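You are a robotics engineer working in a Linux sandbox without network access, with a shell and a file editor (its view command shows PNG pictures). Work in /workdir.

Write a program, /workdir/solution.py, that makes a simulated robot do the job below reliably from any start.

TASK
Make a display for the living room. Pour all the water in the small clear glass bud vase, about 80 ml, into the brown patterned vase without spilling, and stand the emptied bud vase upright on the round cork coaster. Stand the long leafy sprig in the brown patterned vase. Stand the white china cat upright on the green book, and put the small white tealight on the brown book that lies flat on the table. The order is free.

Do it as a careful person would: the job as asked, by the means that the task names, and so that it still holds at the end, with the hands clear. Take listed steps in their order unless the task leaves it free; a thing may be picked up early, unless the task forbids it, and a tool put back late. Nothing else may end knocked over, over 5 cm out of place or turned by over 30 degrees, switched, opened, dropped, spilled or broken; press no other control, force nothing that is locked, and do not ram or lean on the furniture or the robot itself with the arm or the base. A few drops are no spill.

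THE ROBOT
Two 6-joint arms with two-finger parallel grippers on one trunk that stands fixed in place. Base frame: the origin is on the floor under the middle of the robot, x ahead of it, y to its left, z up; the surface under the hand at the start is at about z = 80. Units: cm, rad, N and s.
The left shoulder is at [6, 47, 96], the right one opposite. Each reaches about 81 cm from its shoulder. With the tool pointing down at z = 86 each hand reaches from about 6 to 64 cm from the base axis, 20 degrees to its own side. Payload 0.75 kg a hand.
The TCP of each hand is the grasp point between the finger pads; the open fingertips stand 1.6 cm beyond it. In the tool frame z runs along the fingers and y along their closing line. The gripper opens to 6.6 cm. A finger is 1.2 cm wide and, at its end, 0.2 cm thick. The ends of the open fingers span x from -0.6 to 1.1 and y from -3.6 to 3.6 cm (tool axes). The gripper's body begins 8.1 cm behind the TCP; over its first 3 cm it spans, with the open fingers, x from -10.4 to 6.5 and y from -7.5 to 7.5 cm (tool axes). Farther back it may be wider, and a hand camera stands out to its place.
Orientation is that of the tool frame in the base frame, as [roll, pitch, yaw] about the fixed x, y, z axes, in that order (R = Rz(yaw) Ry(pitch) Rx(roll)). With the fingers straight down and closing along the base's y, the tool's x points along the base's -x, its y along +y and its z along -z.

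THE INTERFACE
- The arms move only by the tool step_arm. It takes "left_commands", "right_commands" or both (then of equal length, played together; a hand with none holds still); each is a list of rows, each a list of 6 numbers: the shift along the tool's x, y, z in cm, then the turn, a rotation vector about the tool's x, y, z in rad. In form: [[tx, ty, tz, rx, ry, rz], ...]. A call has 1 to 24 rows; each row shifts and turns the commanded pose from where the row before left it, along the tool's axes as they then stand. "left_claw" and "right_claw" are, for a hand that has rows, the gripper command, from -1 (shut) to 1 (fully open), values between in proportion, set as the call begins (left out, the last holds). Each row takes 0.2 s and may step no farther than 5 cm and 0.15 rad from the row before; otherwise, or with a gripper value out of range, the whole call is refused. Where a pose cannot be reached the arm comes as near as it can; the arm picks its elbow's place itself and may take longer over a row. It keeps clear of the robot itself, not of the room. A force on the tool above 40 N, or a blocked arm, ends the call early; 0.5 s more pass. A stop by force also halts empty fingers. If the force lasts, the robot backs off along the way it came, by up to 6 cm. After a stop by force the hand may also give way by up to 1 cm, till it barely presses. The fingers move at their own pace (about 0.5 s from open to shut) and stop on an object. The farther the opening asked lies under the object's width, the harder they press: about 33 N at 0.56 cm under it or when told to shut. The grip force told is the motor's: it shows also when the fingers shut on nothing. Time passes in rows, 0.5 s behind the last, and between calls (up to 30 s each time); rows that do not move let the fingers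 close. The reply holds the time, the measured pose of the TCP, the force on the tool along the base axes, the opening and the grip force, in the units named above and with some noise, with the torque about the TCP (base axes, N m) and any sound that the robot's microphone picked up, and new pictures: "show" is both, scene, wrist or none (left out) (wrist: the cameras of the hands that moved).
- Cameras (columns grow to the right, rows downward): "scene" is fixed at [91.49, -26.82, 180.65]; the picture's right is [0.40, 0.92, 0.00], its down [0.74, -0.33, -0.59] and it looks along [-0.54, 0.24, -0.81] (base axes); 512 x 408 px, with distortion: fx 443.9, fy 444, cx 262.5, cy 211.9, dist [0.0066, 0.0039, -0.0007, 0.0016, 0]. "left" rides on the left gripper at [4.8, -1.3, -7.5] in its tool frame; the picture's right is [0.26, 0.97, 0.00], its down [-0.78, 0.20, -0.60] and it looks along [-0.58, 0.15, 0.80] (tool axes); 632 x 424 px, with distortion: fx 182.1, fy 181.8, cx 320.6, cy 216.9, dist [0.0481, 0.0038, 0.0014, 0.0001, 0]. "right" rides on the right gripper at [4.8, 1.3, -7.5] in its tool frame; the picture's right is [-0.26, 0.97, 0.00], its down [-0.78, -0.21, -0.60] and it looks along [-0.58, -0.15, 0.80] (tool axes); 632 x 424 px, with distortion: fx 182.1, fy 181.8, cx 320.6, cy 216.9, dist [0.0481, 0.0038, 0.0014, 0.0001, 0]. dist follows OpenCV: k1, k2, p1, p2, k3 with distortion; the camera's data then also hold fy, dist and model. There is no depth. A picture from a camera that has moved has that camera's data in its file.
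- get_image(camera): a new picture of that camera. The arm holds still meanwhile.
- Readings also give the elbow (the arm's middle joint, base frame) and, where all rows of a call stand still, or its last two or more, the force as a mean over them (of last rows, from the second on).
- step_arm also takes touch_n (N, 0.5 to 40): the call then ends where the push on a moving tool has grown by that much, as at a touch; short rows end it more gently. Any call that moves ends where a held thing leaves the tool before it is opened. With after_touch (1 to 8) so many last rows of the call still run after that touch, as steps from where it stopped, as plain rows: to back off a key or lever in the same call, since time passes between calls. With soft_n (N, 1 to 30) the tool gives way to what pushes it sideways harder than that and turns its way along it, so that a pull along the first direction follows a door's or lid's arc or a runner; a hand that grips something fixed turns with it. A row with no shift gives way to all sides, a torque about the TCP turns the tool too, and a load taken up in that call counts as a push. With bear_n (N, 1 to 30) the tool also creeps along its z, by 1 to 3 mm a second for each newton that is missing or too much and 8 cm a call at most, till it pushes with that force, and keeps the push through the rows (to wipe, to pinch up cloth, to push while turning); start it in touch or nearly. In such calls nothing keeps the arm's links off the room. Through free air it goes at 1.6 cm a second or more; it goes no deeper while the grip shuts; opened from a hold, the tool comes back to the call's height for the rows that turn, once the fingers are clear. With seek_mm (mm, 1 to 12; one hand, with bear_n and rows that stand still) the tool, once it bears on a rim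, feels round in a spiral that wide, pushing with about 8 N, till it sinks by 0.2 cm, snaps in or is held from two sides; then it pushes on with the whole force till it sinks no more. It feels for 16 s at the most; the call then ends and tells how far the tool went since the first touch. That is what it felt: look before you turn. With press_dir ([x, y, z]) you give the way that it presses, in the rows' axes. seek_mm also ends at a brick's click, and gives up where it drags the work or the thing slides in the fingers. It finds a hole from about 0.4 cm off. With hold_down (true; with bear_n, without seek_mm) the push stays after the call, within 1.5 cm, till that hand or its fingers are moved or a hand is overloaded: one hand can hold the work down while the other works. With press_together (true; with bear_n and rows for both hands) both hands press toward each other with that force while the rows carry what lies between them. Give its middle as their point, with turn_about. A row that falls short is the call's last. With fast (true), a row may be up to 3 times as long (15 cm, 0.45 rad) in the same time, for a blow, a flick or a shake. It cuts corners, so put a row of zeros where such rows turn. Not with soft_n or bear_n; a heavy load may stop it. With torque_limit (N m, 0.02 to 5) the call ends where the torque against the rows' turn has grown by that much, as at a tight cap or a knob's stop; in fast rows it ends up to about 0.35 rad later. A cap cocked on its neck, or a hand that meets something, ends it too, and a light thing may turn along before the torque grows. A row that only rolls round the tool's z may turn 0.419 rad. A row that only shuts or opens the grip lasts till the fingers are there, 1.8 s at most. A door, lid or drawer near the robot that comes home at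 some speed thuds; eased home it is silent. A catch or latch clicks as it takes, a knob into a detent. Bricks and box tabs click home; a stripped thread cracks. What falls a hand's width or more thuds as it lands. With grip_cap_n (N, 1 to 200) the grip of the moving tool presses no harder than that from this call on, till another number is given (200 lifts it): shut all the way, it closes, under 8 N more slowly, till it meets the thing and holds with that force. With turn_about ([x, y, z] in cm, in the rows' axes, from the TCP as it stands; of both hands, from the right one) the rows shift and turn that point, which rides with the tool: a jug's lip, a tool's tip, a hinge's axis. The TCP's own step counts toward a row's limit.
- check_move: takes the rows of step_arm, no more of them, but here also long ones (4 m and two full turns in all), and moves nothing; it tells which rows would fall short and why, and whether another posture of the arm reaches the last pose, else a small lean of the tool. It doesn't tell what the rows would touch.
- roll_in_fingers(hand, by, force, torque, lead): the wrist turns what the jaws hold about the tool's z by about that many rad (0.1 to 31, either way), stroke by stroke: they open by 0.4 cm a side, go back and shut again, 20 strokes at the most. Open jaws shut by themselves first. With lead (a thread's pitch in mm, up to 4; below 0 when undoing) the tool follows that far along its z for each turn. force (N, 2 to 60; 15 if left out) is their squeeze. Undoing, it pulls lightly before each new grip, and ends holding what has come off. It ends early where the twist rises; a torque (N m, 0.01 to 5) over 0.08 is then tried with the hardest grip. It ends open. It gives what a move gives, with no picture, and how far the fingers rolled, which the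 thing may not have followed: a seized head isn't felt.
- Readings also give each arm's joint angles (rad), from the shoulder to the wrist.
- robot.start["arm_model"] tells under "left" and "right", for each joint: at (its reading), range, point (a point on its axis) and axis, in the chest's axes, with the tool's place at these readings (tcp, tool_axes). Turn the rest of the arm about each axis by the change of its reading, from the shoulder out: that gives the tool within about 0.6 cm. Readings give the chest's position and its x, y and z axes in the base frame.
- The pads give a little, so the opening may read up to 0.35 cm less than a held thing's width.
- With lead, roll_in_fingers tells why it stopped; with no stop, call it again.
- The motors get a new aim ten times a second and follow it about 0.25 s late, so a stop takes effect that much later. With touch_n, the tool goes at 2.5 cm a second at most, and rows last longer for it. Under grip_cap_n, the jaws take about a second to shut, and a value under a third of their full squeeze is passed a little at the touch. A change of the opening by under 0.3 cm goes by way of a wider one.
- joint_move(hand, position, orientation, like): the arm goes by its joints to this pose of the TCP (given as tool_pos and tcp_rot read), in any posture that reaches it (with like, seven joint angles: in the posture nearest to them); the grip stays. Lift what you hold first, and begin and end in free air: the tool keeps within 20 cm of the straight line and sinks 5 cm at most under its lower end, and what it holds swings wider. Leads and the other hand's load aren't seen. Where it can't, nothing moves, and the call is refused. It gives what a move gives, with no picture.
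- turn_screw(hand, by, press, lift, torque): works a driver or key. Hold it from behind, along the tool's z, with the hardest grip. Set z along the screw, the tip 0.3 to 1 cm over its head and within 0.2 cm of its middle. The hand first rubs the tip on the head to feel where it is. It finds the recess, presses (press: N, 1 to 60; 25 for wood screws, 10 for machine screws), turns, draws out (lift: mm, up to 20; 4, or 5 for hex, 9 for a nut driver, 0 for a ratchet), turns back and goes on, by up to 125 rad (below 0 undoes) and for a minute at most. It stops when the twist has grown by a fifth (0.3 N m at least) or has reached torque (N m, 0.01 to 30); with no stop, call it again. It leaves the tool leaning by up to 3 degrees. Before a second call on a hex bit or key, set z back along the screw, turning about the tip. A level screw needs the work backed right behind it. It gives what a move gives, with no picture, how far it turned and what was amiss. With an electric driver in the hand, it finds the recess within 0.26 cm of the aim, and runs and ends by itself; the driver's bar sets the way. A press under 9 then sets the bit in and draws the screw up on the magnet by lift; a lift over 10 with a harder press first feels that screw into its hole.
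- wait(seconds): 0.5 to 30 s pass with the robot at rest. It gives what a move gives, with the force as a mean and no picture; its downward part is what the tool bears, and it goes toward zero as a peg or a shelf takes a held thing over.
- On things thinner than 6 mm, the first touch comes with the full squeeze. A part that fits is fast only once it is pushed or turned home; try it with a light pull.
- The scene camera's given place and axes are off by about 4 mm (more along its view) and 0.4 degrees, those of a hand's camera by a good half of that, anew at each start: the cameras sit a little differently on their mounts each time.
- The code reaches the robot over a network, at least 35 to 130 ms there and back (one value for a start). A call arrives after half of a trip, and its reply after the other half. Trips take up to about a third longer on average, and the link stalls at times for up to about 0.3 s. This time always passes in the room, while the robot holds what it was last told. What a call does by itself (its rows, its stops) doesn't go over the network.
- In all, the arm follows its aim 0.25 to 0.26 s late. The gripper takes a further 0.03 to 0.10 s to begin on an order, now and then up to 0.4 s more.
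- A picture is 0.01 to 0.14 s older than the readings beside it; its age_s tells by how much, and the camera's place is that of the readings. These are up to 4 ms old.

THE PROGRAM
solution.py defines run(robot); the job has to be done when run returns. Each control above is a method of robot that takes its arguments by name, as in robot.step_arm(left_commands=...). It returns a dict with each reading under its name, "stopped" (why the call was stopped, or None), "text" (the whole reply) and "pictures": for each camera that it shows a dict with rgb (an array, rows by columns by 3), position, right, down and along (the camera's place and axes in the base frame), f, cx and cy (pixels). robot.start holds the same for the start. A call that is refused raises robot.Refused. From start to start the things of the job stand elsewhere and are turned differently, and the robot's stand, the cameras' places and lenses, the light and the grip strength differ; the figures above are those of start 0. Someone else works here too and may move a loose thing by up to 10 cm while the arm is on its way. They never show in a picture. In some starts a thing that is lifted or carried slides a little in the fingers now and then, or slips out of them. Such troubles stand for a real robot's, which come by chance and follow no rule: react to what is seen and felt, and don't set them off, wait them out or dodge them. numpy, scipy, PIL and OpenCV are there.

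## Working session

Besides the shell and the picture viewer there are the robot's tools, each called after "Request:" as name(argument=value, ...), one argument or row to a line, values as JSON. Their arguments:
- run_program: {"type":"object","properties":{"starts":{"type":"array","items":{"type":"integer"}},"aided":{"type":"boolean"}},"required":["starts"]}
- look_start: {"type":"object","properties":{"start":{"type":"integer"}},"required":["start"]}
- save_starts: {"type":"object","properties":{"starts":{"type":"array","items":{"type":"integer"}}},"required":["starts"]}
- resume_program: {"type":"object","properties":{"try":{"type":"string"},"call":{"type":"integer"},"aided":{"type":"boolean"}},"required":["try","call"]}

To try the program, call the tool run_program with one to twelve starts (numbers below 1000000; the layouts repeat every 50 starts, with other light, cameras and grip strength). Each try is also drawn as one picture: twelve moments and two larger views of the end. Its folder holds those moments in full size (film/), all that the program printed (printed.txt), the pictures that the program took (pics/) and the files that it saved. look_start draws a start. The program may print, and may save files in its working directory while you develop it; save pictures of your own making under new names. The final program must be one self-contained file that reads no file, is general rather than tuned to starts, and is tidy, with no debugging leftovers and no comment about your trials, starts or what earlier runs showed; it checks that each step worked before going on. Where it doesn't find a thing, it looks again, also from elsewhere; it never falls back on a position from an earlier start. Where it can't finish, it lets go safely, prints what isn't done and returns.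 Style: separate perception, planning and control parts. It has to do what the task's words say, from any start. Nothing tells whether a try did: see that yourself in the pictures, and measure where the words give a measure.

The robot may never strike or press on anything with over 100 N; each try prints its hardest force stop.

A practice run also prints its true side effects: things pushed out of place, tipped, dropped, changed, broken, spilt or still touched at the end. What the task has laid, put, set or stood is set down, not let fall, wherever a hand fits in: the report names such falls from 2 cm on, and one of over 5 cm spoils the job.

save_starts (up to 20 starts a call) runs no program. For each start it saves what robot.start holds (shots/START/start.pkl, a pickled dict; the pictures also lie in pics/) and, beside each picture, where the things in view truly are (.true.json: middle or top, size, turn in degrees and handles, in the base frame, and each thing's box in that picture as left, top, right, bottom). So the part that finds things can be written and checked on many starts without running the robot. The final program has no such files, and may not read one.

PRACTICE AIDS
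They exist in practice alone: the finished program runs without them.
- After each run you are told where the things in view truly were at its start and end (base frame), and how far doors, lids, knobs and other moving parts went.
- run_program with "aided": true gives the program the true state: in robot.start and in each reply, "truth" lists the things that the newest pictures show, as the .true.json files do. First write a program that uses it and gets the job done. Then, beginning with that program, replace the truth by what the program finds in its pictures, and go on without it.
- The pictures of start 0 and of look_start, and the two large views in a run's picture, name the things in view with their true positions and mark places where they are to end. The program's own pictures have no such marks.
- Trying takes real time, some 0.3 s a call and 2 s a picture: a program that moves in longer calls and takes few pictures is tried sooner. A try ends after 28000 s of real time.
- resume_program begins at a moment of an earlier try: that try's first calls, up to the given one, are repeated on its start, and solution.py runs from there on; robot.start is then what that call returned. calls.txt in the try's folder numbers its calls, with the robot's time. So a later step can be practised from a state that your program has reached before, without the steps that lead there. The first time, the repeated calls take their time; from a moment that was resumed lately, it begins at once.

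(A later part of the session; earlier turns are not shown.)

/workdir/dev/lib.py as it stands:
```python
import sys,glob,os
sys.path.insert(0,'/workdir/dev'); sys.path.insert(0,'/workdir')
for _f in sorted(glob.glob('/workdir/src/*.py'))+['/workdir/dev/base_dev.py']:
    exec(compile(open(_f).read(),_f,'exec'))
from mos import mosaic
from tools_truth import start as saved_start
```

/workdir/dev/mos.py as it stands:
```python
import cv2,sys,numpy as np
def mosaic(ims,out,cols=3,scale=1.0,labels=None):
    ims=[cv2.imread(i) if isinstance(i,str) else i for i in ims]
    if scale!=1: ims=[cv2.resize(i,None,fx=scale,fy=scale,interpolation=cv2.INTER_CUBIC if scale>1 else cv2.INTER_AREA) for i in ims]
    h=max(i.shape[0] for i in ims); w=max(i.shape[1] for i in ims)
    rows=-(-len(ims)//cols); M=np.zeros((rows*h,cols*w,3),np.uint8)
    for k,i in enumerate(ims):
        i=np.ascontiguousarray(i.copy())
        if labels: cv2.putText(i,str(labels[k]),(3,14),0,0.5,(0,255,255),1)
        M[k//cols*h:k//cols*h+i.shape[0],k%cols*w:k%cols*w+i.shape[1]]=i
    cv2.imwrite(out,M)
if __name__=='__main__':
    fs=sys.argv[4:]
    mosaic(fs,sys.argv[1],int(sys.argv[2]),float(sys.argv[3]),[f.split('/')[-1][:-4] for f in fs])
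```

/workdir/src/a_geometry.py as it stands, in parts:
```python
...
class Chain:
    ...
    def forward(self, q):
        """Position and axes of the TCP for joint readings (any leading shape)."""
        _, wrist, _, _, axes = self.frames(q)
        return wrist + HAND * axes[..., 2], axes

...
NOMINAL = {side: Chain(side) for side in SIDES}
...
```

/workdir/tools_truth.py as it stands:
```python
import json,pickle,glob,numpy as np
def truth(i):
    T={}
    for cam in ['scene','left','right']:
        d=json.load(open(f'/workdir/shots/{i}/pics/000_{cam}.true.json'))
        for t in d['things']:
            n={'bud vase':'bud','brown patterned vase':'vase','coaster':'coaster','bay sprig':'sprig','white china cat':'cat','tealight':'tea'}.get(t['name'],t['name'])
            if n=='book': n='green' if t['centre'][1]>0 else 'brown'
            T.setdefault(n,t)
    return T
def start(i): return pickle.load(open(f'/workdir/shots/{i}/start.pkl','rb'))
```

```bash
cd /workdir && for r in runs/010_start{0,1,4,7,8,11,13,15,16}; do echo $r; grep -A2 "sprig grasp" $r/printed.txt | cut -c1-190; done; grep -A12 "^cat grasp" runs/010_start13/printed.txt | head -16| cut -c1-170; cat > dev/mv.py <<'E'
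from lib import *
for run in ('010_start0','010_start7'):
    log,_,calls=pickle.load(open(f'/workdir/runs/{run}/log.pkl','rb'))
    for tag,d,T in log[17:32]: print(tag,d['source'],T['tealight']['centre'],NOMINAL['right'].forward(d['joints']['right'])[0])
    print([(round(c[2]['t'],1),c[1].get('right_commands') and len(c[1]['right_commands'])) for c in calls[45:58]])
E
python3 dev/mv.py
```

```text
runs/010_start0
sprig grasp 2.54 q [ 0.63  1.11  0.58  0.39  0.86 -1.18]
  shut: t 299.1 open 0.47 grip 32.7 err [ 0.24 -0.09  0.31] | sprig [60.6, -1.0, 80.5] tilt 90 yaw -1.0 in tool [0.95 0.12 1.27]
  lifted: t 301.9 open 0.47 grip 32.9 err [ 0.2  -0.19 -0.06] | sprig [60.5, -1.1, 86.2] tilt 89 yaw -1.0 in tool [0.98 0.2  1.33]
runs/010_start1
sprig grasp 1.64 q [ 0.5   1.07  0.68  0.65  1.01 -1.45]
  shut: t 285.3 open 0.41 grip 32.9 err [-0.05  0.12  0.15] | sprig [59.9, -6.0, 80.5] tilt 90 yaw 0.0 in tool [0.94 0.44 0.9 ]
  lifted: t 288.0 open 0.41 grip 32.8 err [-0.12  0.21  0.17] | sprig [59.9, -6.0, 86.6] tilt 90 yaw 0.0 in tool [1.06 0.38 0.91]
runs/010_start4
sprig grasp 0.95 q [0.5  0.98 0.76 0.31 1.1  1.97]
  shut: t 289.6 open 0.45 grip 33.1 err [-0.1   0.18 -0.02] | sprig [59.8, -11.0, 80.5] tilt 90 yaw 0.0 in tool [-0.27 -0.44  0.77]
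  lifted: t 292.4 open 0.43 grip 32.9 err [-0.09  0.12  0.16] | sprig [59.7, -11.1, 86.7] tilt 89 yaw -1.0 in tool [-0.36 -0.56  0.86]
runs/010_start7
sprig grasp 3.65 q [ 0.45  1.12  0.66  0.86  1.05 -1.58]
  shut: t 289.5 open 0.47 grip 33.3 err [-0.1   0.13  0.09] | sprig [60.4, -5.9, 80.5] tilt 90 yaw 0.0 in tool [ 0.81 -0.1   0.92]
  lifted: t 292.1 open 0.47 grip 32.5 err [-0.09 -0.01  0.08] | sprig [60.3, -6.0, 86.6] tilt 89 yaw 0.0 in tool [0.79 0.02 0.96]
runs/010_start8
sprig grasp 2.71 q [ 0.62  1.1   0.63  0.51  0.8  -1.3 ]
  shut: t 297.4 open 0.0 grip 19.2 err [0.04 0.02 0.11] | sprig [59.9, -0.9, 80.5] tilt 90 yaw 1.0 in tool [0.74 0.51 0.97]
  lifted: t 300.1 open 0.0 grip 19.4 err [-0.06  0.11  0.68] | sprig [59.9, -0.9, 80.5] tilt 90 yaw 1.0 in tool [4.9  2.74 5.74]
runs/010_start11
sprig grasp 1.58 q [ 0.53  1.1   0.59  0.5   1.02 -1.29]
  shut: t 286.6 open 0.0 grip 18.1 err [ 0.17 -0.06  0.14] | sprig [59.7, -6.0, 80.5] tilt 90 yaw 1.0 in tool [0.78 0.84 0.97]
  lifted: t 289.2 open 0.0 grip 17.9 err [ 0.23 -0.19  0.73] | sprig [59.7, -6.0, 80.5] tilt 90 yaw 1.0 in tool [4.48 2.14 6.44]
runs/010_start13
sprig grasp 1.63 q [ 0.5   1.07  0.69  0.63  0.96 -1.33]
  shut: t 301.7 open 0.0 grip 17.4 err [0.03 0.12 0.74] | sprig [61.0, -5.8, 80.5] tilt 90 yaw 0.0 in tool [ 1.3  -0.44  1.6 ]
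  lifted: t 304.6 open 0.0 grip 17.4 err [-0.03  0.03  0.25] | sprig [61.0, -5.8, 80.5] tilt 90 yaw 0.0 in tool [4.81 0.51 5.93]
runs/010_start15
sprig grasp 1.58 q [ 0.53  1.09  0.59  0.52  1.02 -1.31]
  shut: t 281.7 open 0.0 grip 17.7 err [-0.22  0.38  0.68] | sprig [60.1, -6.0, 80.5] tilt 90 yaw 0.0 in tool [1.56 0.19 1.21]
  lifted: t 284.4 open 0.0 grip 17.7 err [-0.36  0.01  0.78] | sprig [60.1, -6.0, 80.5] tilt 90 yaw 0.0 in tool [4.96 1.21 6.37]
runs/010_start16
sprig grasp 2.35 q [0.43 1.08 0.63 0.48 0.94 1.8 ]
  shut: t 293.1 open 0.43 grip 33.3 err [0.18 0.12 0.44] | sprig [65.7, -11.0, 80.5] tilt 90 yaw -2.0 in tool [-0.49  0.02  1.33]
  lifted: t 295.8 open 0.43 grip 33.0 err [ 0.2  -0.01  0.26] | sprig [65.8, -11.1, 86.5] tilt 89 yaw -2.0 in tool [-0.45  0.11  1.34]
cat grasp 0.07 q [-0.79  0.55  1.16 -0.07  1.41  1.4 ]
  shut: t 151.3 open 3.83 grip 22.7 err [ 0.06  0.06 -0.04] | cat [42.0, 10.2, 85.1] tilt 0 yaw -128.0 in tool [0.96 1.02 3.71]
  lifted: t 153.6 open 3.83 grip 22.8 err [0.07 0.07 0.03] | cat [42.0, 10.3, 89.7] tilt 0 yaw -128.0 in tool [1.03 0.95 3.68]
   STOP stopped in row 11 (left hand): the held thing left the tool; the commanded pose is now the measured one 156.4
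INTERRUPTED []
  lost: t 156.4 open 0.0 grip 18.3 err [ 4.36 -8.06  1.53] | cat [39.5, 14.1, 85.1] tilt 0 yaw -83.0 in tool [-7.12 -1.5   9.74]
  later: t 159.3 open 0.0 grip 18.1 err [ 4.34 -8.25  1.51] | cat [39.5, 14.1, 85.1] tilt 0 yaw -83.0 in tool [-6.98 -1.35  9.69]
  MOVED cat [41.4 10.7 80. ] [39.5 14.1 80. ]
cat grasp 0.04 q [-0.77  0.44  1.35 -0.07  1.34  0.64]
  shut: t 173.8 open 3.87 grip 23.4 err [-0.03  0.04 -0.03] | cat [40.1, 14.2, 85.2] tilt 0 yaw -82.0 in tool [1.04 0.86 3.62]
  lifted: t 176.1 open 3.87 grip 22.7 err [ 0.02 -0.05 -0.04] | cat [40.2, 14.1, 89.7] tilt 0 yaw -82.0 in tool [1.04 0.91 3.62]
  above: t 179.2 open 3.87 grip 22.7 err [0.01 0.01 0.02] | cat [33.8, 30.5, 89.5] tilt 0 yaw -30.0 in tool [0.91 0.65 3.74]
  down: t 183.3 open 3.87 grip 22.8 err [0.03 0.01 0.25] | cat [33.8, 30.4, 87.6] tilt 0 yaw -29.0 in tool [0.89 0.57 3.66]
  left: t 189.2 open 5.97 grip 0.1 err [0.09 0.   0.18] | cat [33.8, 30.4, 87.5] tilt 0 yaw -29.0 in tool [0.95 0.52 9.89]
  MOVED cat [33.8 30.5 84.4] [33.8 30.4 82.4]
tealight grasp 0.27 q [ 1.16  0.84  0.93 -0.01  1.09  0.06]
cat pre left [38.2, 15.1, 80.8] [ 12.82 -26.54 110.73]
cat pre scene [38.2, 15.1, 80.8] [ 12.82 -26.54 110.73]
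cat shut left [38.2, 15.1, 80.8] [ 12.82 -26.54 110.73]
cat lifted left [38.2, 15.1, 80.8] [ 12.82 -26.54 110.73]
cat above left [38.2, 15.1, 80.8] [ 12.82 -26.54 110.73]
above scene [38.2, 15.1, 80.8] [ 12.82 -26.54 110.73]
cat down left [38.2, 15.1, 80.8] [ 12.82 -26.54 110.73]
cat left left [38.2, 15.1, 80.8] [ 12.82 -26.54 110.73]
tealight pre right [36.1, 11.6, 80.8] [37.22 14.73 86.61]
tealight pre scene [34.5, 9.1, 80.8] [37.22 14.73 86.61]
tealight pre right [33.6, 7.5, 80.8] [33.9   9.14 87.02]
tealight pre scene [33.6, 7.5, 80.8] [33.9   9.14 87.02]
tealight pre right [33.6, 7.5, 80.8] [33.15  7.27 86.33]
tealight pre scene [33.6, 7.5, 80.8] [33.15  7.27 86.33]
tealight shut right [33.7, 7.2, 80.9] [33.26  7.21 81.89]
[(162.3, None), (163.9, None), (165.7, None), (167.3, None), (169.5, None), (172.7, None), (174.1, 4), (179.4, 23), (183.6, 16), (185.6, 5), (187.6, 6), (188.4, 1), (189.2, 1)]
cat pre left [38.7, 1.2, 80.8] [ 12.77 -26.64 110.69]
cat pre scene [38.7, 1.2, 80.8] [ 12.77 -26.64 110.69]
cat shut left [38.7, 1.2, 80.8] [ 12.77 -26.64 110.69]
cat lifted left [38.7, 1.2, 80.8] [ 12.77 -26.64 110.69]
cat above left [38.7, 1.2, 80.8] [ 12.77 -26.64 110.69]
above scene [38.7, 1.2, 80.8] [ 12.77 -26.64 110.69]
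cat down left [38.7, 1.2, 80.8] [ 12.77 -26.64 110.69]
cat left left [38.7, 1.2, 80.8] [ 12.76 -26.67 110.74]
tealight pre right [38.2, 3.8, 80.9] [38.26  0.81 86.39]
tealight pre scene [38.0, 4.8, 80.8] [38.26  0.81 86.39]
tealight pre right [37.5, 7.5, 80.8] [38.03  4.46 86.46]
tealight pre scene [37.5, 7.5, 80.8] [38.03  4.46 86.46]
tealight pre right [37.5, 7.5, 80.8] [37.58  7.09 86.49]
tealight pre scene [37.5, 7.5, 80.8] [37.58  7.09 86.49]
tealight shut right [37.6, 7.5, 80.8] [37.65  7.18 81.7 ]
[(159.2, None), (161.7, None), (163.6, None), (165.8, None), (168.4, None), (170.0, 4), (175.4, 24), (176.2, 1), (181.3, 22), (182.7, 3), (184.6, 6), (185.3, 1), (186.1, 1)]
```

```bash
cd /workdir && for r in runs/010_start{0,1,2,4,7,8,11,13,15,16}; do echo -n "$r grip "; grep -m1 "shut" $r/printed.txt | sed 's/.*grip \([0-9.]*\).*/\1/'; for n in cat tealight "bud vase"; do echo -n "   $n: "; grep "| $n" $r/printed.txt | grep -v -E "left:|lost|later" | sed 's/.*tilt \([0-9]*\).*in tool \(.*\)/\2\1/' | tr -s ' ' | tr '\n' ' '; echo; done; done | cut -c1-230
```

```text
runs/010_start0 grip 32.9
   cat: [-0.36 -0.88 3.5 ]4 [-0.36 -0.94 3.61]4 [ 0.32 -0.78 3.55]4 [ 0.34 -0.76 3.54]4 
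   tealight: [ 0.41 -0.19 0.95]0 [ 0.51 -0.19 1.06]0 [0.01 0.28 1.11]0 [0.06 0.26 1.13]0 
   bud vase: [2.91 0.06 0.65]0 [2.85 0.1 0.69]1 [ 3.02 -0.26 0.77]2 [3.15 0.03 0.83]74 [3.11 0.14 0.78]95 [3.09 0.16 0.78]116 [2.93 0.2 0.73]142 [ 2.99 -0.29 0.76]0 [ 2.84 -0.34 1.01]1 [ 2.83 -0.34 1.01]0 
runs/010_start1 grip 33.0
   cat: [1.05 0.24 3.53]0 [1.08 0.25 3.55]0 [1.33 0.41 3.53]0 [1.31 0.31 3.5 ]0 
   tealight: [ 0.37 -0.18 0.87]1 [ 0.24 -0.15 0.93]1 [1.04 0.13 1.75]1 [1.04 0.1 1.67]0 
   bud vase: [2.95 0.21 0.64]3 [2.99 0.19 0.57]2 [2.9 0.45 1.27]2 [3.32 0.06 1.32]71 [ 3.29 -0.18 1.3 ]93 [ 3.28 -0.3 1.41]113 [ 3.12 -0.52 1.29]139 [2.82 0.41 1.18]3 [2.75 0.27 1.51]3 [2.76 0.31 1.45]3 
runs/010_start2 grip 20.5
   cat: [0.92 1.06 3.53]1 [0.83 1.1 3.47]0 [0.25 0.72 3.55]1 [0.41 0.68 3.47]0 
   tealight: [ 0.19 -0.48 0.92]0 [ 0.31 -0.53 0.86]0 [ 0.15 -0.21 1.15]0 [ 0.23 -0.21 1.16]0 
   bud vase: [ 2.9 -0.47 0.65]2 [ 2.9 -0.44 0.66]2 [ 3.18 -0.17 0.18]2 [ 3.06 -0.15 0.05]72 [ 2.99 -0.16 0.06]94 [ 3. -0.1 0.01]113 [3.08 0.07 0.03]140 [ 3.16 -0.27 0.22]3 [ 3.2 -0.2 0.12]3 [ 3.19 -0.15 0.17]2 
runs/010_start4 grip 33.1
   cat: [0.87 0.16 3.74]2 [0.86 0.13 3.71]1 [1.49 0.1 4.36]2 [1.63 0.08 4.19]1 
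   tealight: [0.3 0.34 0.93]2 [0.25 0.31 0.93]2 [-0.39 0.9 1.57]3 [-0.35 0.76 1.53]2 
   bud vase: [ 2.67 -0.22 0.64]0 [ 2.83 -0.19 0.62]0 [2.66 0.66 1.32]1 [3.44 0.14 1.56]74 [ 3.45 -0.13 1.46]96 [ 3.37 -0.35 1.44]116 [ 3.19 -0.55 1.47]142 [2.7 0.68 1.3 ]1 [2.8 0.77 1.73]1 [2.8 0.76 1.71]1 
runs/010_start7 grip 33.0
   cat: [-0.31 -0.65 3.7 ]1 [-0.31 -0.63 3.8 ]2 [-0.43 -0.57 3.74]2 [-0.46 -0.63 3.78]1 
   tealight: [ 0.5 -0.06 1.23]0 [ 0.42 -0.11 1.13]0 [ 0.56 -0.12 1.15]0 [ 0.42 -0.18 1.12]0 
   bud vase: [ 2.88 -0.08 0.67]1 [ 2.86 -0.1 0.55]1 [ 2.83 -0.23 0.75]1 [3.11 0.02 0.79]72 [3.13 0.07 0.8 ]93 [3.18 0.18 0.86]114 [3.07 0.24 0.8 ]140 [ 2.93 -0.2 0.79]2 [ 2.86 -0.16 0.92]2 [ 2.81 -0.17 0.89]2 
runs/010_start8 grip 25.8
   cat: [1.76 0.66 3.54]1 [1.83 0.62 3.46]1 [1.81 0.63 3.5 ]1 [1.82 0.62 3.51]1 
   tealight: [ 0.54 -0.31 0.81]0 [ 0.59 -0.25 0.89]1 [ 0.99 -0.11 0.47]1 [ 0.96 -0.1 0.44]0 
   bud vase: [ 3.07 -0.21 0.63]1 [ 2.97 -0.17 0.66]1 [ 3.04 -0.23 0.32]1 [ 2.86 -0.15 0.24]74 [2.78 0.05 0.21]96 [2.79 0.13 0.19]116 [2.84 0.18 0.16]142 [ 3.1 -0.27 0.34]1 [ 3.21 -0.07 0.29]1 [ 3.12 -0.16 0.16]0 
runs/010_start11 grip 24.1
   cat: [-0.37 -0.54 3.75]0 [-0.4 -0.44 3.83]0 [-0.2 -0.48 3.85]0 [-0.21 -0.54 3.75]0 
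   tealight: [0.31 0.17 0.89]1 [0.37 0.14 0.86]1 [-0.51 -0.01 0.58]1 [-0.41 -0.04 0.59]1 
   bud vase: [ 2.98 -0.18 0.64]1 [ 2.88 -0.16 0.67]1 [2.97 0.15 0.69]1 [2.84 0.06 0.61]73 [2.77 0.11 0.53]95 [ 2.73 -0.07 0.46]115 [ 2.72 -0.06 0.5 ]141 [2.9 0.21 0.65]1 [3.06 0.37 0.49]1 [3.01 0.42 0.48]1 
runs/010_start13 grip 22.7
   cat: [0.96 1.02 3.71]0 [1.03 0.95 3.68]0 [1.04 0.86 3.62]0 [1.04 0.91 3.62]0 [0.91 0.65 3.74]0 [0.89 0.57 3.66]0 
   tealight: [ 0.58 -0.28 1.2 ]0 [ 0.58 -0.27 1.18]1 [ 0.27 -0.2 1.28]0 [ 0.32 -0.23 1.24]0 
   bud vase: [ 2.97 -0.18 0.59]0 [ 3.06 -0.16 0.59]1 [ 3.6 -0.3 0.11]2 [ 3.37 -0.26 -0.08]71 [ 3.3 -0.16 -0.04]93 [ 3.33 -0.08 -0.03]113 [3.4 0.09 0.08]139 [ 3.69 -0.39 0.04]5 [ 4.05 -0.31 -0.25]6 [ 3.9 -0.34 -0.4 ]6 
runs/010_start15 grip 22.0
   cat: [1.12 0.76 3.57]1 [1.17 0.81 3.59]1 [1.13 0.62 3.61]1 [1.11 0.65 3.59]0 
   tealight: [0.34 0.09 0.9 ]0 [0.47 0.07 1.04]0 [0.33 0.16 1.76]1 [0.35 0.1 1.55]0 
   bud vase: [2.97 0.1 0.75]1 [2.83 0.06 0.83]1 [6.09 0.16 1.61]3 [ 5.6 -0.8 1.5]68 [ 5.62 -0.63 1.49]90 [ 5.63 -0.55 1.54]110 [ 5.63 -0.56 1.6 ]136 [ 5.82 -0.85 1.5 ]6 [ 5.62 -0.73 1.68]7 [ 3.42 -0.38 0.9 ]6 
runs/010_start16 grip 32.8
   cat: [-0.2 -0.4 3.91]0 [-0.33 -0.43 3.71]0 [-0.15 -0.4 3.82]0 [-0.13 -0.5 3.75]0 
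   tealight: [0.45 0.19 0.92]0 [0.32 0.15 0.89]0 [0.53 0.22 0.94]0 [0.55 0.27 0.96]0 
   bud vase: [2.93 0.22 0.58]1 [2.8 0.24 0.63]1 [ 2.69 -0.06 0.87]2 [ 2.74 -0.14 0.8 ]72 [ 2.65 -0.13 0.84]95 [ 2.68 -0.05 0.81]115 [ 2.57 -0.06 0.84]141 [2.72 0.01 0.79]1 [2.81 0.15 0.62]1 [2.74 0.25 0.65]0 
```

```bash
cd /workdir && ls -la . src dev && wc -l src/*.py dev/*.py && cat src/a_geometry.py src/a_things.py
```

```text
.:
total 108
drwxr-xr-x 11 agent agent  4096 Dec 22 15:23 .
drwxr-xr-x 22 root  root   4096 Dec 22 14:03 ..
drwxr-xr-x  2 agent agent  4096 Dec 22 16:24 __pycache__
drwxr-xr-x  2 agent agent  4096 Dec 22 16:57 dev
drwxr-xr-x  2 agent agent  4096 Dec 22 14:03 pics
drwxr-xr-x 29 agent agent  4096 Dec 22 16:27 runs
drwxr-xr-x 40 agent agent  4096 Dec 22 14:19 shots
-rw-r--r--  1 agent agent 57463 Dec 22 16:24 solution.py
drwxr-xr-x  2 agent agent  4096 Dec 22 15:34 src
drwxr-xr-x  2 agent agent  4096 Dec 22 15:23 src_old1
drwxr-xr-x  3 agent agent  4096 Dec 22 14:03 start0
-rw-r--r--  1 agent agent   562 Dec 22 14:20 tools_truth.py
drwxr-xr-x  2 agent agent  4096 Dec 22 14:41 view

dev:
total 16076
drwxr-xr-x  2 agent agent    4096 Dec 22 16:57 .
drwxr-xr-x 11 agent agent    4096 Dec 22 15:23 ..
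-rw-r--r--  1 agent agent    4661 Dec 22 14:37 ba.py
-rw-r--r--  1 agent agent    1526 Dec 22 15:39 base_dev.py
-rw-r--r--  1 agent agent    1083 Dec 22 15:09 c1.py
-rw-r--r--  1 agent agent    1236 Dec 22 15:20 c10.py
-rw-r--r--  1 agent agent    1651 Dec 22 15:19 c2.py
-rw-r--r--  1 agent agent    3789 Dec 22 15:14 c3.py
-rw-r--r--  1 agent agent    3557 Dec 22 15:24 c4.py
-rw-r--r--  1 agent agent    1676 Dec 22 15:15 c5.py
-rw-r--r--  1 agent agent     800 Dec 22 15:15 c6.py
-rw-r--r--  1 agent agent    1541 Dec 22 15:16 c7.py
-rw-r--r--  1 agent agent     910 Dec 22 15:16 c8.py
-rw-r--r--  1 agent agent    1520 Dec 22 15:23 c9.py
-rw-r--r--  1 agent agent    5464 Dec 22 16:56 cache.json
-rw-r--r--  1 agent agent    5472 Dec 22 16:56 cache.py
-rw-r--r--  1 agent agent     471 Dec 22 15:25 cal5_3.pkl
-rw-r--r--  1 agent agent     471 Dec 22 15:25 cal5_9.pkl
-rw-r--r--  1 agent agent    1389 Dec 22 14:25 camlib.py
-rw-r--r--  1 agent agent     797 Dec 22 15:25 cat1.py
-rw-r--r--  1 agent agent    2069 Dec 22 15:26 cat2.py
-rw-r--r--  1 agent agent 7410946 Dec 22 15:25 catdata.pkl
-rw-r--r--  1 agent agent    8325 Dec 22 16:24 devjob.py
-rw-r--r--  1 agent agent    1102 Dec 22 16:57 dv.py
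-rw-r--r--  1 agent agent    2086 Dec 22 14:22 exp1.py
-rw-r--r--  1 agent agent    1955 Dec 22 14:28 exp2.py
-rw-r--r--  1 agent agent    2102 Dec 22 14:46 exp3.py
-rw-r--r--  1 agent agent    9193 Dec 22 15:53 exp4.py
-rw-r--r--  1 agent agent    1513 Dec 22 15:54 exp5.py
-rw-r--r--  1 agent agent    1272 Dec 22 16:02 exp6.py
-rw-r--r--  1 agent agent    1763 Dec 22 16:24 exp7.py
-rw-r--r--  1 agent agent    1791 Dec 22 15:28 f1.py
-rw-r--r--  1 agent agent     638 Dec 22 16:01 f2.py
-rw-r--r--  1 agent agent    1719 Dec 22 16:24 fake.py
-rw-r--r--  1 agent agent     782 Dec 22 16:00 fr1.py
-rw-r--r--  1 agent agent    2227 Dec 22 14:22 kin.py
-rw-r--r--  1 agent agent     276 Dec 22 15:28 lib.py
-rwxr-xr-x  1 agent agent     107 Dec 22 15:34 mk.sh
-rw-r--r--  1 agent agent     676 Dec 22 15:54 mkcache.py
-rw-r--r--  1 agent agent     799 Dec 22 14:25 mos.py
-rw-r--r--  1 agent agent     372 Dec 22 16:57 mv.py
-rw-r--r--  1 agent agent   21578 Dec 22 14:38 pts0.pkl
-rw-r--r--  1 agent agent   22274 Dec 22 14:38 pts2.pkl
-rw-r--r--  1 agent agent   21722 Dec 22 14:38 pts3.pkl
-rw-r--r--  1 agent agent   20762 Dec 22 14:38 pts5.pkl
-rw-r--r--  1 agent agent     471 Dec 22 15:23 ref0.pkl
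-rw-r--r--  1 agent agent     471 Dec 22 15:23 ref2.pkl
-rw-r--r--  1 agent agent     471 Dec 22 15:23 ref3.pkl
-rw-r--r--  1 agent agent     471 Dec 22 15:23 ref5.pkl
-rw-r--r--  1 agent agent     471 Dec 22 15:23 ref9.pkl
-rw-r--r--  1 agent agent    4487 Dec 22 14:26 reg.py
-rw-r--r--  1 agent agent   44847 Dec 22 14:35 reg0.pkl
-rw-r--r--  1 agent agent   44847 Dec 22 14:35 reg2.pkl
-rw-r--r--  1 agent agent   44847 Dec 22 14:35 reg3.pkl
-rw-r--r--  1 agent agent   44847 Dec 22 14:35 reg5.pkl
-rw-r--r--  1 agent agent   64918 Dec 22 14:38 regb0.pkl
-rw-r--r--  1 agent agent   64918 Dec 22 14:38 regb2.pkl
-rw-r--r--  1 agent agent   64918 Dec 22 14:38 regb3.pkl
-rw-r--r--  1 agent agent   64918 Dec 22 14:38 regb5.pkl
-rw-r--r--  1 agent agent     606 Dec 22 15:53 show.py
-rw-r--r--  1 agent agent   38408 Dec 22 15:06 sol_exp3.py
-rw-r--r--  1 agent agent     974 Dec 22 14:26 t1.py
-rw-r--r--  1 agent agent     912 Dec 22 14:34 t2.py
-rw-r--r--  1 agent agent     549 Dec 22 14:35 t3.py
-rw-r--r--  1 agent agent    2312 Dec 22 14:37 t4.py
-rw-r--r--  1 agent agent    2158 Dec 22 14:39 t5.py
-rw-r--r--  1 agent agent    2523 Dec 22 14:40 t6.py
-rw-r--r--  1 agent agent    1024 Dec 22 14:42 t7.py
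-rw-r--r--  1 agent agent    1632 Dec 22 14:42 t8.py
-rw-r--r--  1 agent agent     388 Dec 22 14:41 th0.pkl
-rw-r--r--  1 agent agent     388 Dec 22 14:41 th2.pkl
-rw-r--r--  1 agent agent     388 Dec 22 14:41 th3.pkl
-rw-r--r--  1 agent agent     388 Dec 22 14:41 th5.pkl
-rw-r--r--  1 agent agent  909228 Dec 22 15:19 trb0.pkl
-rw-r--r--  1 agent agent  898489 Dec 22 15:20 trb2.pkl
-rw-r--r--  1 agent agent 1133333 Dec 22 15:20 trb3.pkl
-rw-r--r--  1 agent agent  788939 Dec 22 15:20 trb5.pkl
-rw-r--r--  1 agent agent  351675 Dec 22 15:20 trb9.pkl
-rw-r--r--  1 agent agent  908075 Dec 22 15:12 trk0.pkl
-rw-r--r--  1 agent agent  897299 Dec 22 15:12 trk2.pkl
-rw-r--r--  1 agent agent 1132128 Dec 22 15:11 trk3.pkl
-rw-r--r--  1 agent agent  787883 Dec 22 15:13 trk5.pkl
-rw-r--r--  1 agent agent  350877 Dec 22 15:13 trk9.pkl
-rw-r--r--  1 agent agent     376 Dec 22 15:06 v1.py
-rw-r--r--  1 agent agent    1133 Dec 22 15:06 v2.py
-rw-r--r--  1 agent agent    1105 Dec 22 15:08 v3.py
-rw-r--r--  1 agent agent     856 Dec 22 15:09 v4.py

src:
total 64
drwxr-xr-x  2 agent agent  4096 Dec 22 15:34 .
drwxr-xr-x 11 agent agent  4096 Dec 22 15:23 ..
-rw-r--r--  1 agent agent  5707 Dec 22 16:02 a_geometry.py
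-rw-r--r--  1 agent agent  4328 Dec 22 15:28 a_things.py
-rw-r--r--  1 agent agent 14943 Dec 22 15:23 b_camera.py
-rw-r--r--  1 agent agent  9549 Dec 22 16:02 d_planning.py
-rw-r--r--  1 agent agent  3548 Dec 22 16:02 d_plans.py
-rw-r--r--  1 agent agent  6597 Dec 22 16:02 e_control.py
   155 src/a_geometry.py
   104 src/a_things.py
   274 src/b_camera.py
   196 src/d_planning.py
    70 src/d_plans.py
   150 src/e_control.py
    74 dev/ba.py
    36 dev/base_dev.py
    21 dev/c1.py
    17 dev/c10.py
    27 dev/c2.py
    56 dev/c3.py
    68 dev/c4.py
    29 dev/c5.py
     9 dev/c6.py
    19 dev/c7.py
    13 dev/c8.py
    25 dev/c9.py
     2 dev/cache.py
    23 dev/camlib.py
    15 dev/cat1.py
    31 dev/cat2.py
   120 dev/devjob.py
    16 dev/dv.py
    33 dev/exp1.py
    37 dev/exp2.py
    31 dev/exp3.py
   125 dev/exp4.py
    24 dev/exp5.py
    17 dev/exp6.py
    25 dev/exp7.py
    28 dev/f1.py
    11 dev/f2.py
    28 dev/fake.py
    15 dev/fr1.py
    46 dev/kin.py
     6 dev/lib.py
     9 dev/mkcache.py
    14 dev/mos.py
     5 dev/mv.py
    81 dev/reg.py
    12 dev/show.py
   786 dev/sol_exp3.py
    15 dev/t1.py
    17 dev/t2.py
     7 dev/t3.py
    29 dev/t4.py
    33 dev/t5.py
    39 dev/t6.py
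    17 dev/t7.py
    24 dev/t8.py
     7 dev/v1.py
    20 dev/v2.py
    27 dev/v3.py
    18 dev/v4.py
  3136 total
import copy
from dataclasses import dataclass, replace

import cv2
import numpy as np
from scipy.spatial.transform import Rotation

# =====================================================================================
# Geometry and kinematics (cm and rad, in the base frame unless said otherwise)
# =====================================================================================

SIDES = ("right", "left")
OTHER = {"right": "left", "left": "right"}
INWARD = {"right": 1.0, "left": -1.0}
UP = np.array([0.0, 0.0, 1.0])
TABLE = 80.0
UPPER_ARM = np.array([5.955, 0.0, 30.0])
FOREARM = 30.0
HAND = 20.0
JOINT_LOW = np.array([-3.0, -1.75, 0.1, -2.95, -1.75, -2.95])
JOINT_HIGH = np.array([3.0, 1.18, 3.0, 2.95, 2.12, 2.95])
FULL_OPENING = 6.6
# With the elbow straighter than this, friction in a shoulder and an elbow that turn against
# each other reads as a force near the robot's limit.
STRETCHED = 1.1


class Trouble(Exception):
    """A step of the job cannot be carried out."""


def unit(v):
    v = np.asarray(v, float)
    return v / np.maximum(np.linalg.norm(v, axis=-1, keepdims=True), 1e-12)


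def norm(v):
    return np.linalg.norm(v, axis=-1)


def at_height(xy, z):
    return np.array([xy[0], xy[1], z], float)


def heading(angle):
    return np.stack([np.cos(angle), np.sin(angle), np.zeros_like(angle)], -1)


def bearing(v):
    return np.arctan2(v[..., 1], v[..., 0])


def combinations(*values):
    """Every combination of some lists of numbers, as one flat array for each list."""
    return [grid.ravel() for grid in np.meshgrid(*values, indexing="ij")]


def turn(axis, angle):
    """Rotation matrices about a coordinate axis (0, 1 or 2) for any array of angles."""
    angle = np.asarray(angle, float)
    m = np.zeros(angle.shape + (3, 3))
    i, j = (axis + 1) % 3, (axis + 2) % 3
    m[..., axis, axis] = 1
    m[..., i, i] = m[..., j, j] = np.cos(angle)
    m[..., j, i] = np.sin(angle)
    m[..., i, j] = -m[..., j, i]
    return m


def from_rotvec(v):
    return Rotation.from_rotvec(v).as_matrix()


def to_rotvec(m):
    return Rotation.from_matrix(m).as_rotvec()


def swing(a, b):
    """The least rotation that takes the direction `a` to `b`."""
    axis = np.cross(a, b)
    return from_rotvec(unit(axis) * np.arctan2(norm(axis), np.dot(a, b)))


def tool_axes(yaw, pitch, roll=0.0):
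    """The tool heading along `yaw`, dipped by `pitch` below the level, rolled about its fingers."""
    return turn(2, yaw) @ turn(1, np.pi / 2 + np.asarray(pitch)) @ turn(2, roll)


class Chain:
    """The kinematics of one arm in terms of its joint readings.

    `errors` holds the six offsets of the readings, then the shift and the tilt of the shoulder.
    """

    def __init__(self, side, errors=np.zeros(11)):
        self.side = side
        self.offsets = errors[:6]
        self.shoulder = np.array([6.0, -47.0 * INWARD[side], 96.0]) + errors[6:9]
        self.tilt = from_rotvec([errors[9], errors[10], 0.0])

    def outward(self, point):
        """The heading from the shoulder to a point."""
        return bearing(np.asarray(point)[..., :2] - self.shoulder[:2])

    def frames(self, q):
        """Elbow and wrist points, and the axes of the forearm, the wrist link and the tool."""
        q = q + self.offsets
        waist = self.tilt @ turn(2, q[..., 0])
        elbow = self.shoulder + waist @ turn(1, q[..., 1]) @ UPPER_ARM
        forearm = waist @ turn(1, q[..., 1] + q[..., 2]) @ turn(2, q[..., 3])
        link = forearm @ turn(1, q[..., 4])
        return elbow, elbow + FOREARM * forearm[..., 2], forearm, link, link @ turn(2, q[..., 5])

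    def forward(self, q):
        """Position and axes of the TCP for joint readings (any leading shape)."""
        _, wrist, _, _, axes = self.frames(q)
        return wrist + HAND * axes[..., 2], axes

    def inverse(self, position, axes, near=np.zeros(6)):
        """Elbow-up joint readings for TCP poses (any leading shape); NaN where out of reach.

        Of the two wrist postures the one nearer to `near` is taken.
        """
        w = (position - HAND * axes[..., 2] - self.shoulder) @ self.tilt
        span, upper = np.maximum(norm(w), 1.0), norm(UPPER_ARM)
        waist = bearing(w)
        lean = np.arctan2(norm(w[..., :2]), w[..., 2])
        lift = lean - np.arccos(np.clip((upper**2 + span**2 - FOREARM**2) / (2 * upper * span), -1, 1))
        fore = lean + np.arccos(np.clip((FOREARM**2 + span**2 - upper**2) / (2 * FOREARM * span), -1, 1))
        lift = lift - np.arctan2(UPPER_ARM[0], UPPER_ARM[2])
        m = np.swapaxes(self.tilt @ turn(2, waist) @ turn(1, fore), -1, -2) @ axes
        options, costs = [], []
        for sign in (1.0, -1.0):
            bend = sign * np.arccos(np.clip(m[..., 2, 2], -1, 1))
            twist = np.arctan2(sign * m[..., 1, 2], sign * m[..., 0, 2])
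            rest = np.swapaxes(turn(2, twist) @ turn(1, bend), -1, -2) @ m
            q = np.stack([waist, lift, fore - lift, twist, bend, bearing(rest[..., 0])], -1) - self.offsets
            valid = np.all((q >= JOINT_LOW) & (q <= JOINT_HIGH), -1) & (span < upper + FOREARM - 0.3)
            options.append(np.where(valid[..., None], q, np.nan))
            costs.append(np.where(valid, np.abs(twist - near[..., 3]), np.inf))
        return np.where((costs[0] <= costs[1])[..., None], options[0], options[1])


NOMINAL = {side: Chain(side) for side in SIDES}


def from_reading(side, angles):
    """The six joint angles, signed alike for both arms, from the robot's list of seven."""
    s = INWARD[side]
    return np.delete(np.array(angles, float), 2) * [s, 1, 1, s, 1, s]


def to_reading(side, q):
    s = INWARD[side]
    return np.insert(q * [s, 1, 1, s, 1, s], 2, 0.0).tolist()


# =====================================================================================
# The things of the job: their shapes, each in its own axes with the origin under its middle
# =====================================================================================

def beads(*limbs):
    """Balls (x, y, z, radius) strung along limbs, each given by its two end balls and a count."""
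    return np.concatenate([np.linspace(first, last, count) for first, last, count in limbs])


def mirrored(balls):
    return np.concatenate([balls, balls * [-1, 1, 1, 1]])


# Round things: (height, radius) from the foot upward.
BUD = np.array([[0, 3.0], [0.5, 3.35], [2.5, 3.4], [4, 3.15], [5, 2.75], [6, 2.2], [7, 1.55], [8, 1.0],
                [9, 0.82], [13, 0.78], [14, 0.95], [15, 1.15]])
VASE = np.array([[0, 3.0], [2, 3.8], [4, 4.3], [6, 4.6], [8, 4.8], [10, 4.9], [12, 4.8], [14, 4.45],
                 [16, 3.9], [18, 3.2], [19, 2.6]])
TEALIGHT = np.array([[0, 1.9], [1.7, 1.9]])
COASTER = np.array([[0, 5.0], [0.6, 5.0]])
ROUND = {"bud vase": BUD, "vase": VASE, "tealight": TEALIGHT, "coaster": COASTER}
VASE_MOUTH = 2.25
VASE_DEPTH = 18.1
BOOK = np.array([21.0, 15.0, 2.4])
BOOKS = ("green book", "brown book")

CAT_HEAD = np.array([0.7, -0.25, 8.45])
CAT = np.concatenate([
    mirrored(beads(([0.45, 0.6, 5.3, 1.9], [1.1, 0.6, 3.9, 1.9], 2),
                   ([1.5, -0.55, 4.85, 0.9], [3.45, -1.2, 0.7, 0.7], 7),
                   ([1.9, 2.0, 2.9, 0.7], [2.8, 1.95, 0.55, 0.55], 4))),
    mirrored(beads(([0.2, 0, 0, 1.85], [0.2, 0, 0, 1.85], 1),
                   ([1.5, 0.25, 0.65, 0.8], [2.15, 0.3, 1.6, 0.3], 3))) + np.r_[CAT_HEAD, 0],
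    beads(([0.05, -1.55, -0.35, 0.65], [0.1, -2.05, -0.65, 0.33], 2)) + np.r_[CAT_HEAD, 0]])

# The sprig's origin is the cut end of its stem; z runs toward its tip and x across its leaves.
STEM_RADIUS = 0.25
BARE_STEM = 19.5
SPRIG_LENGTH = 36.0
LEAVES = np.array([[19.5, 0.3], [21.0, 2.4], [24.5, 3.6], [28.0, 3.1], [33.0, 2.0], [36.0, 1.2]])


@dataclass(frozen=True)
class Pose:
    """Where a thing or a tool is: its origin, and its axes as the columns of a matrix."""

    position: np.ndarray
    axes: np.ndarray

    def __mul__(self, other):
        """`other`, which is given in these axes. Either may hold many poses."""
        return Pose(self.position + (self.axes @ other.position[..., None])[..., 0], self.axes @ other.axes)

    def __getitem__(self, index):
        return Pose(self.position[index], self.axes[index])

    def __iter__(self):
        return iter((self.position, self.axes))

    def inverse(self):
        back = np.swapaxes(self.axes, -1, -2)
        return Pose(-(back @ self.position[..., None])[..., 0], back)

    def place(self, points):
        return self.position[..., None, :] + np.asarray(points, float) @ np.swapaxes(self.axes, -1, -2)

    def shifted(self, shift):
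        return Pose(self.position + shift, self.axes)

    def backed(self, distance):
        return Pose(self.position - distance * self.axes[..., 2], self.axes)


def standing(position, yaw=0.0):
    yaw = np.asarray(yaw, float)
    return Pose(np.broadcast_to(position, yaw.shape + (3,)).astype(float), turn(2, yaw))


def rings(profile, count=10):
    """Points round a profile of (height, radius)."""
    around = heading(np.linspace(0, 2 * np.pi, count, endpoint=False))
    return (profile[:, None, 1:] * around + profile[:, None, :1] * UP).reshape(-1, 3)


def box_points(box, spacing=np.inf):
    """Points on the surface of a box; its corners if no spacing is given."""
    ticks = [np.linspace(low, high, 2 + int((high - low) / spacing)) for low, high in box]
    points = np.stack(combinations(*ticks), -1)
    return points[np.any((points == points.min(0)) | (points == points.max(0)), 1)]


def surface(name):
    """Points on the outside of a thing, in its own axes."""
    if name in ROUND:
        return rings(ROUND[name])
    if name in BOOKS:
        return box_points(BOOK[:, None] * [[-0.5, 0.5], [-0.5, 0.5], [0, 1]])
    if name == "cat":
        balls = CAT[::2]
        return (balls[:, None, :3] + balls[:, None, 3:] * np.r_[np.eye(3), -np.eye(3)]).reshape(-1, 3)
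    stem = np.linspace(0, BARE_STEM, 10)[:, None] * UP
    return np.concatenate([stem] + [np.c_[k * LEAVES[:, 1], 0 * LEAVES[:, 0], LEAVES[:, 0]] for k in (-1, 0, 1)])
```

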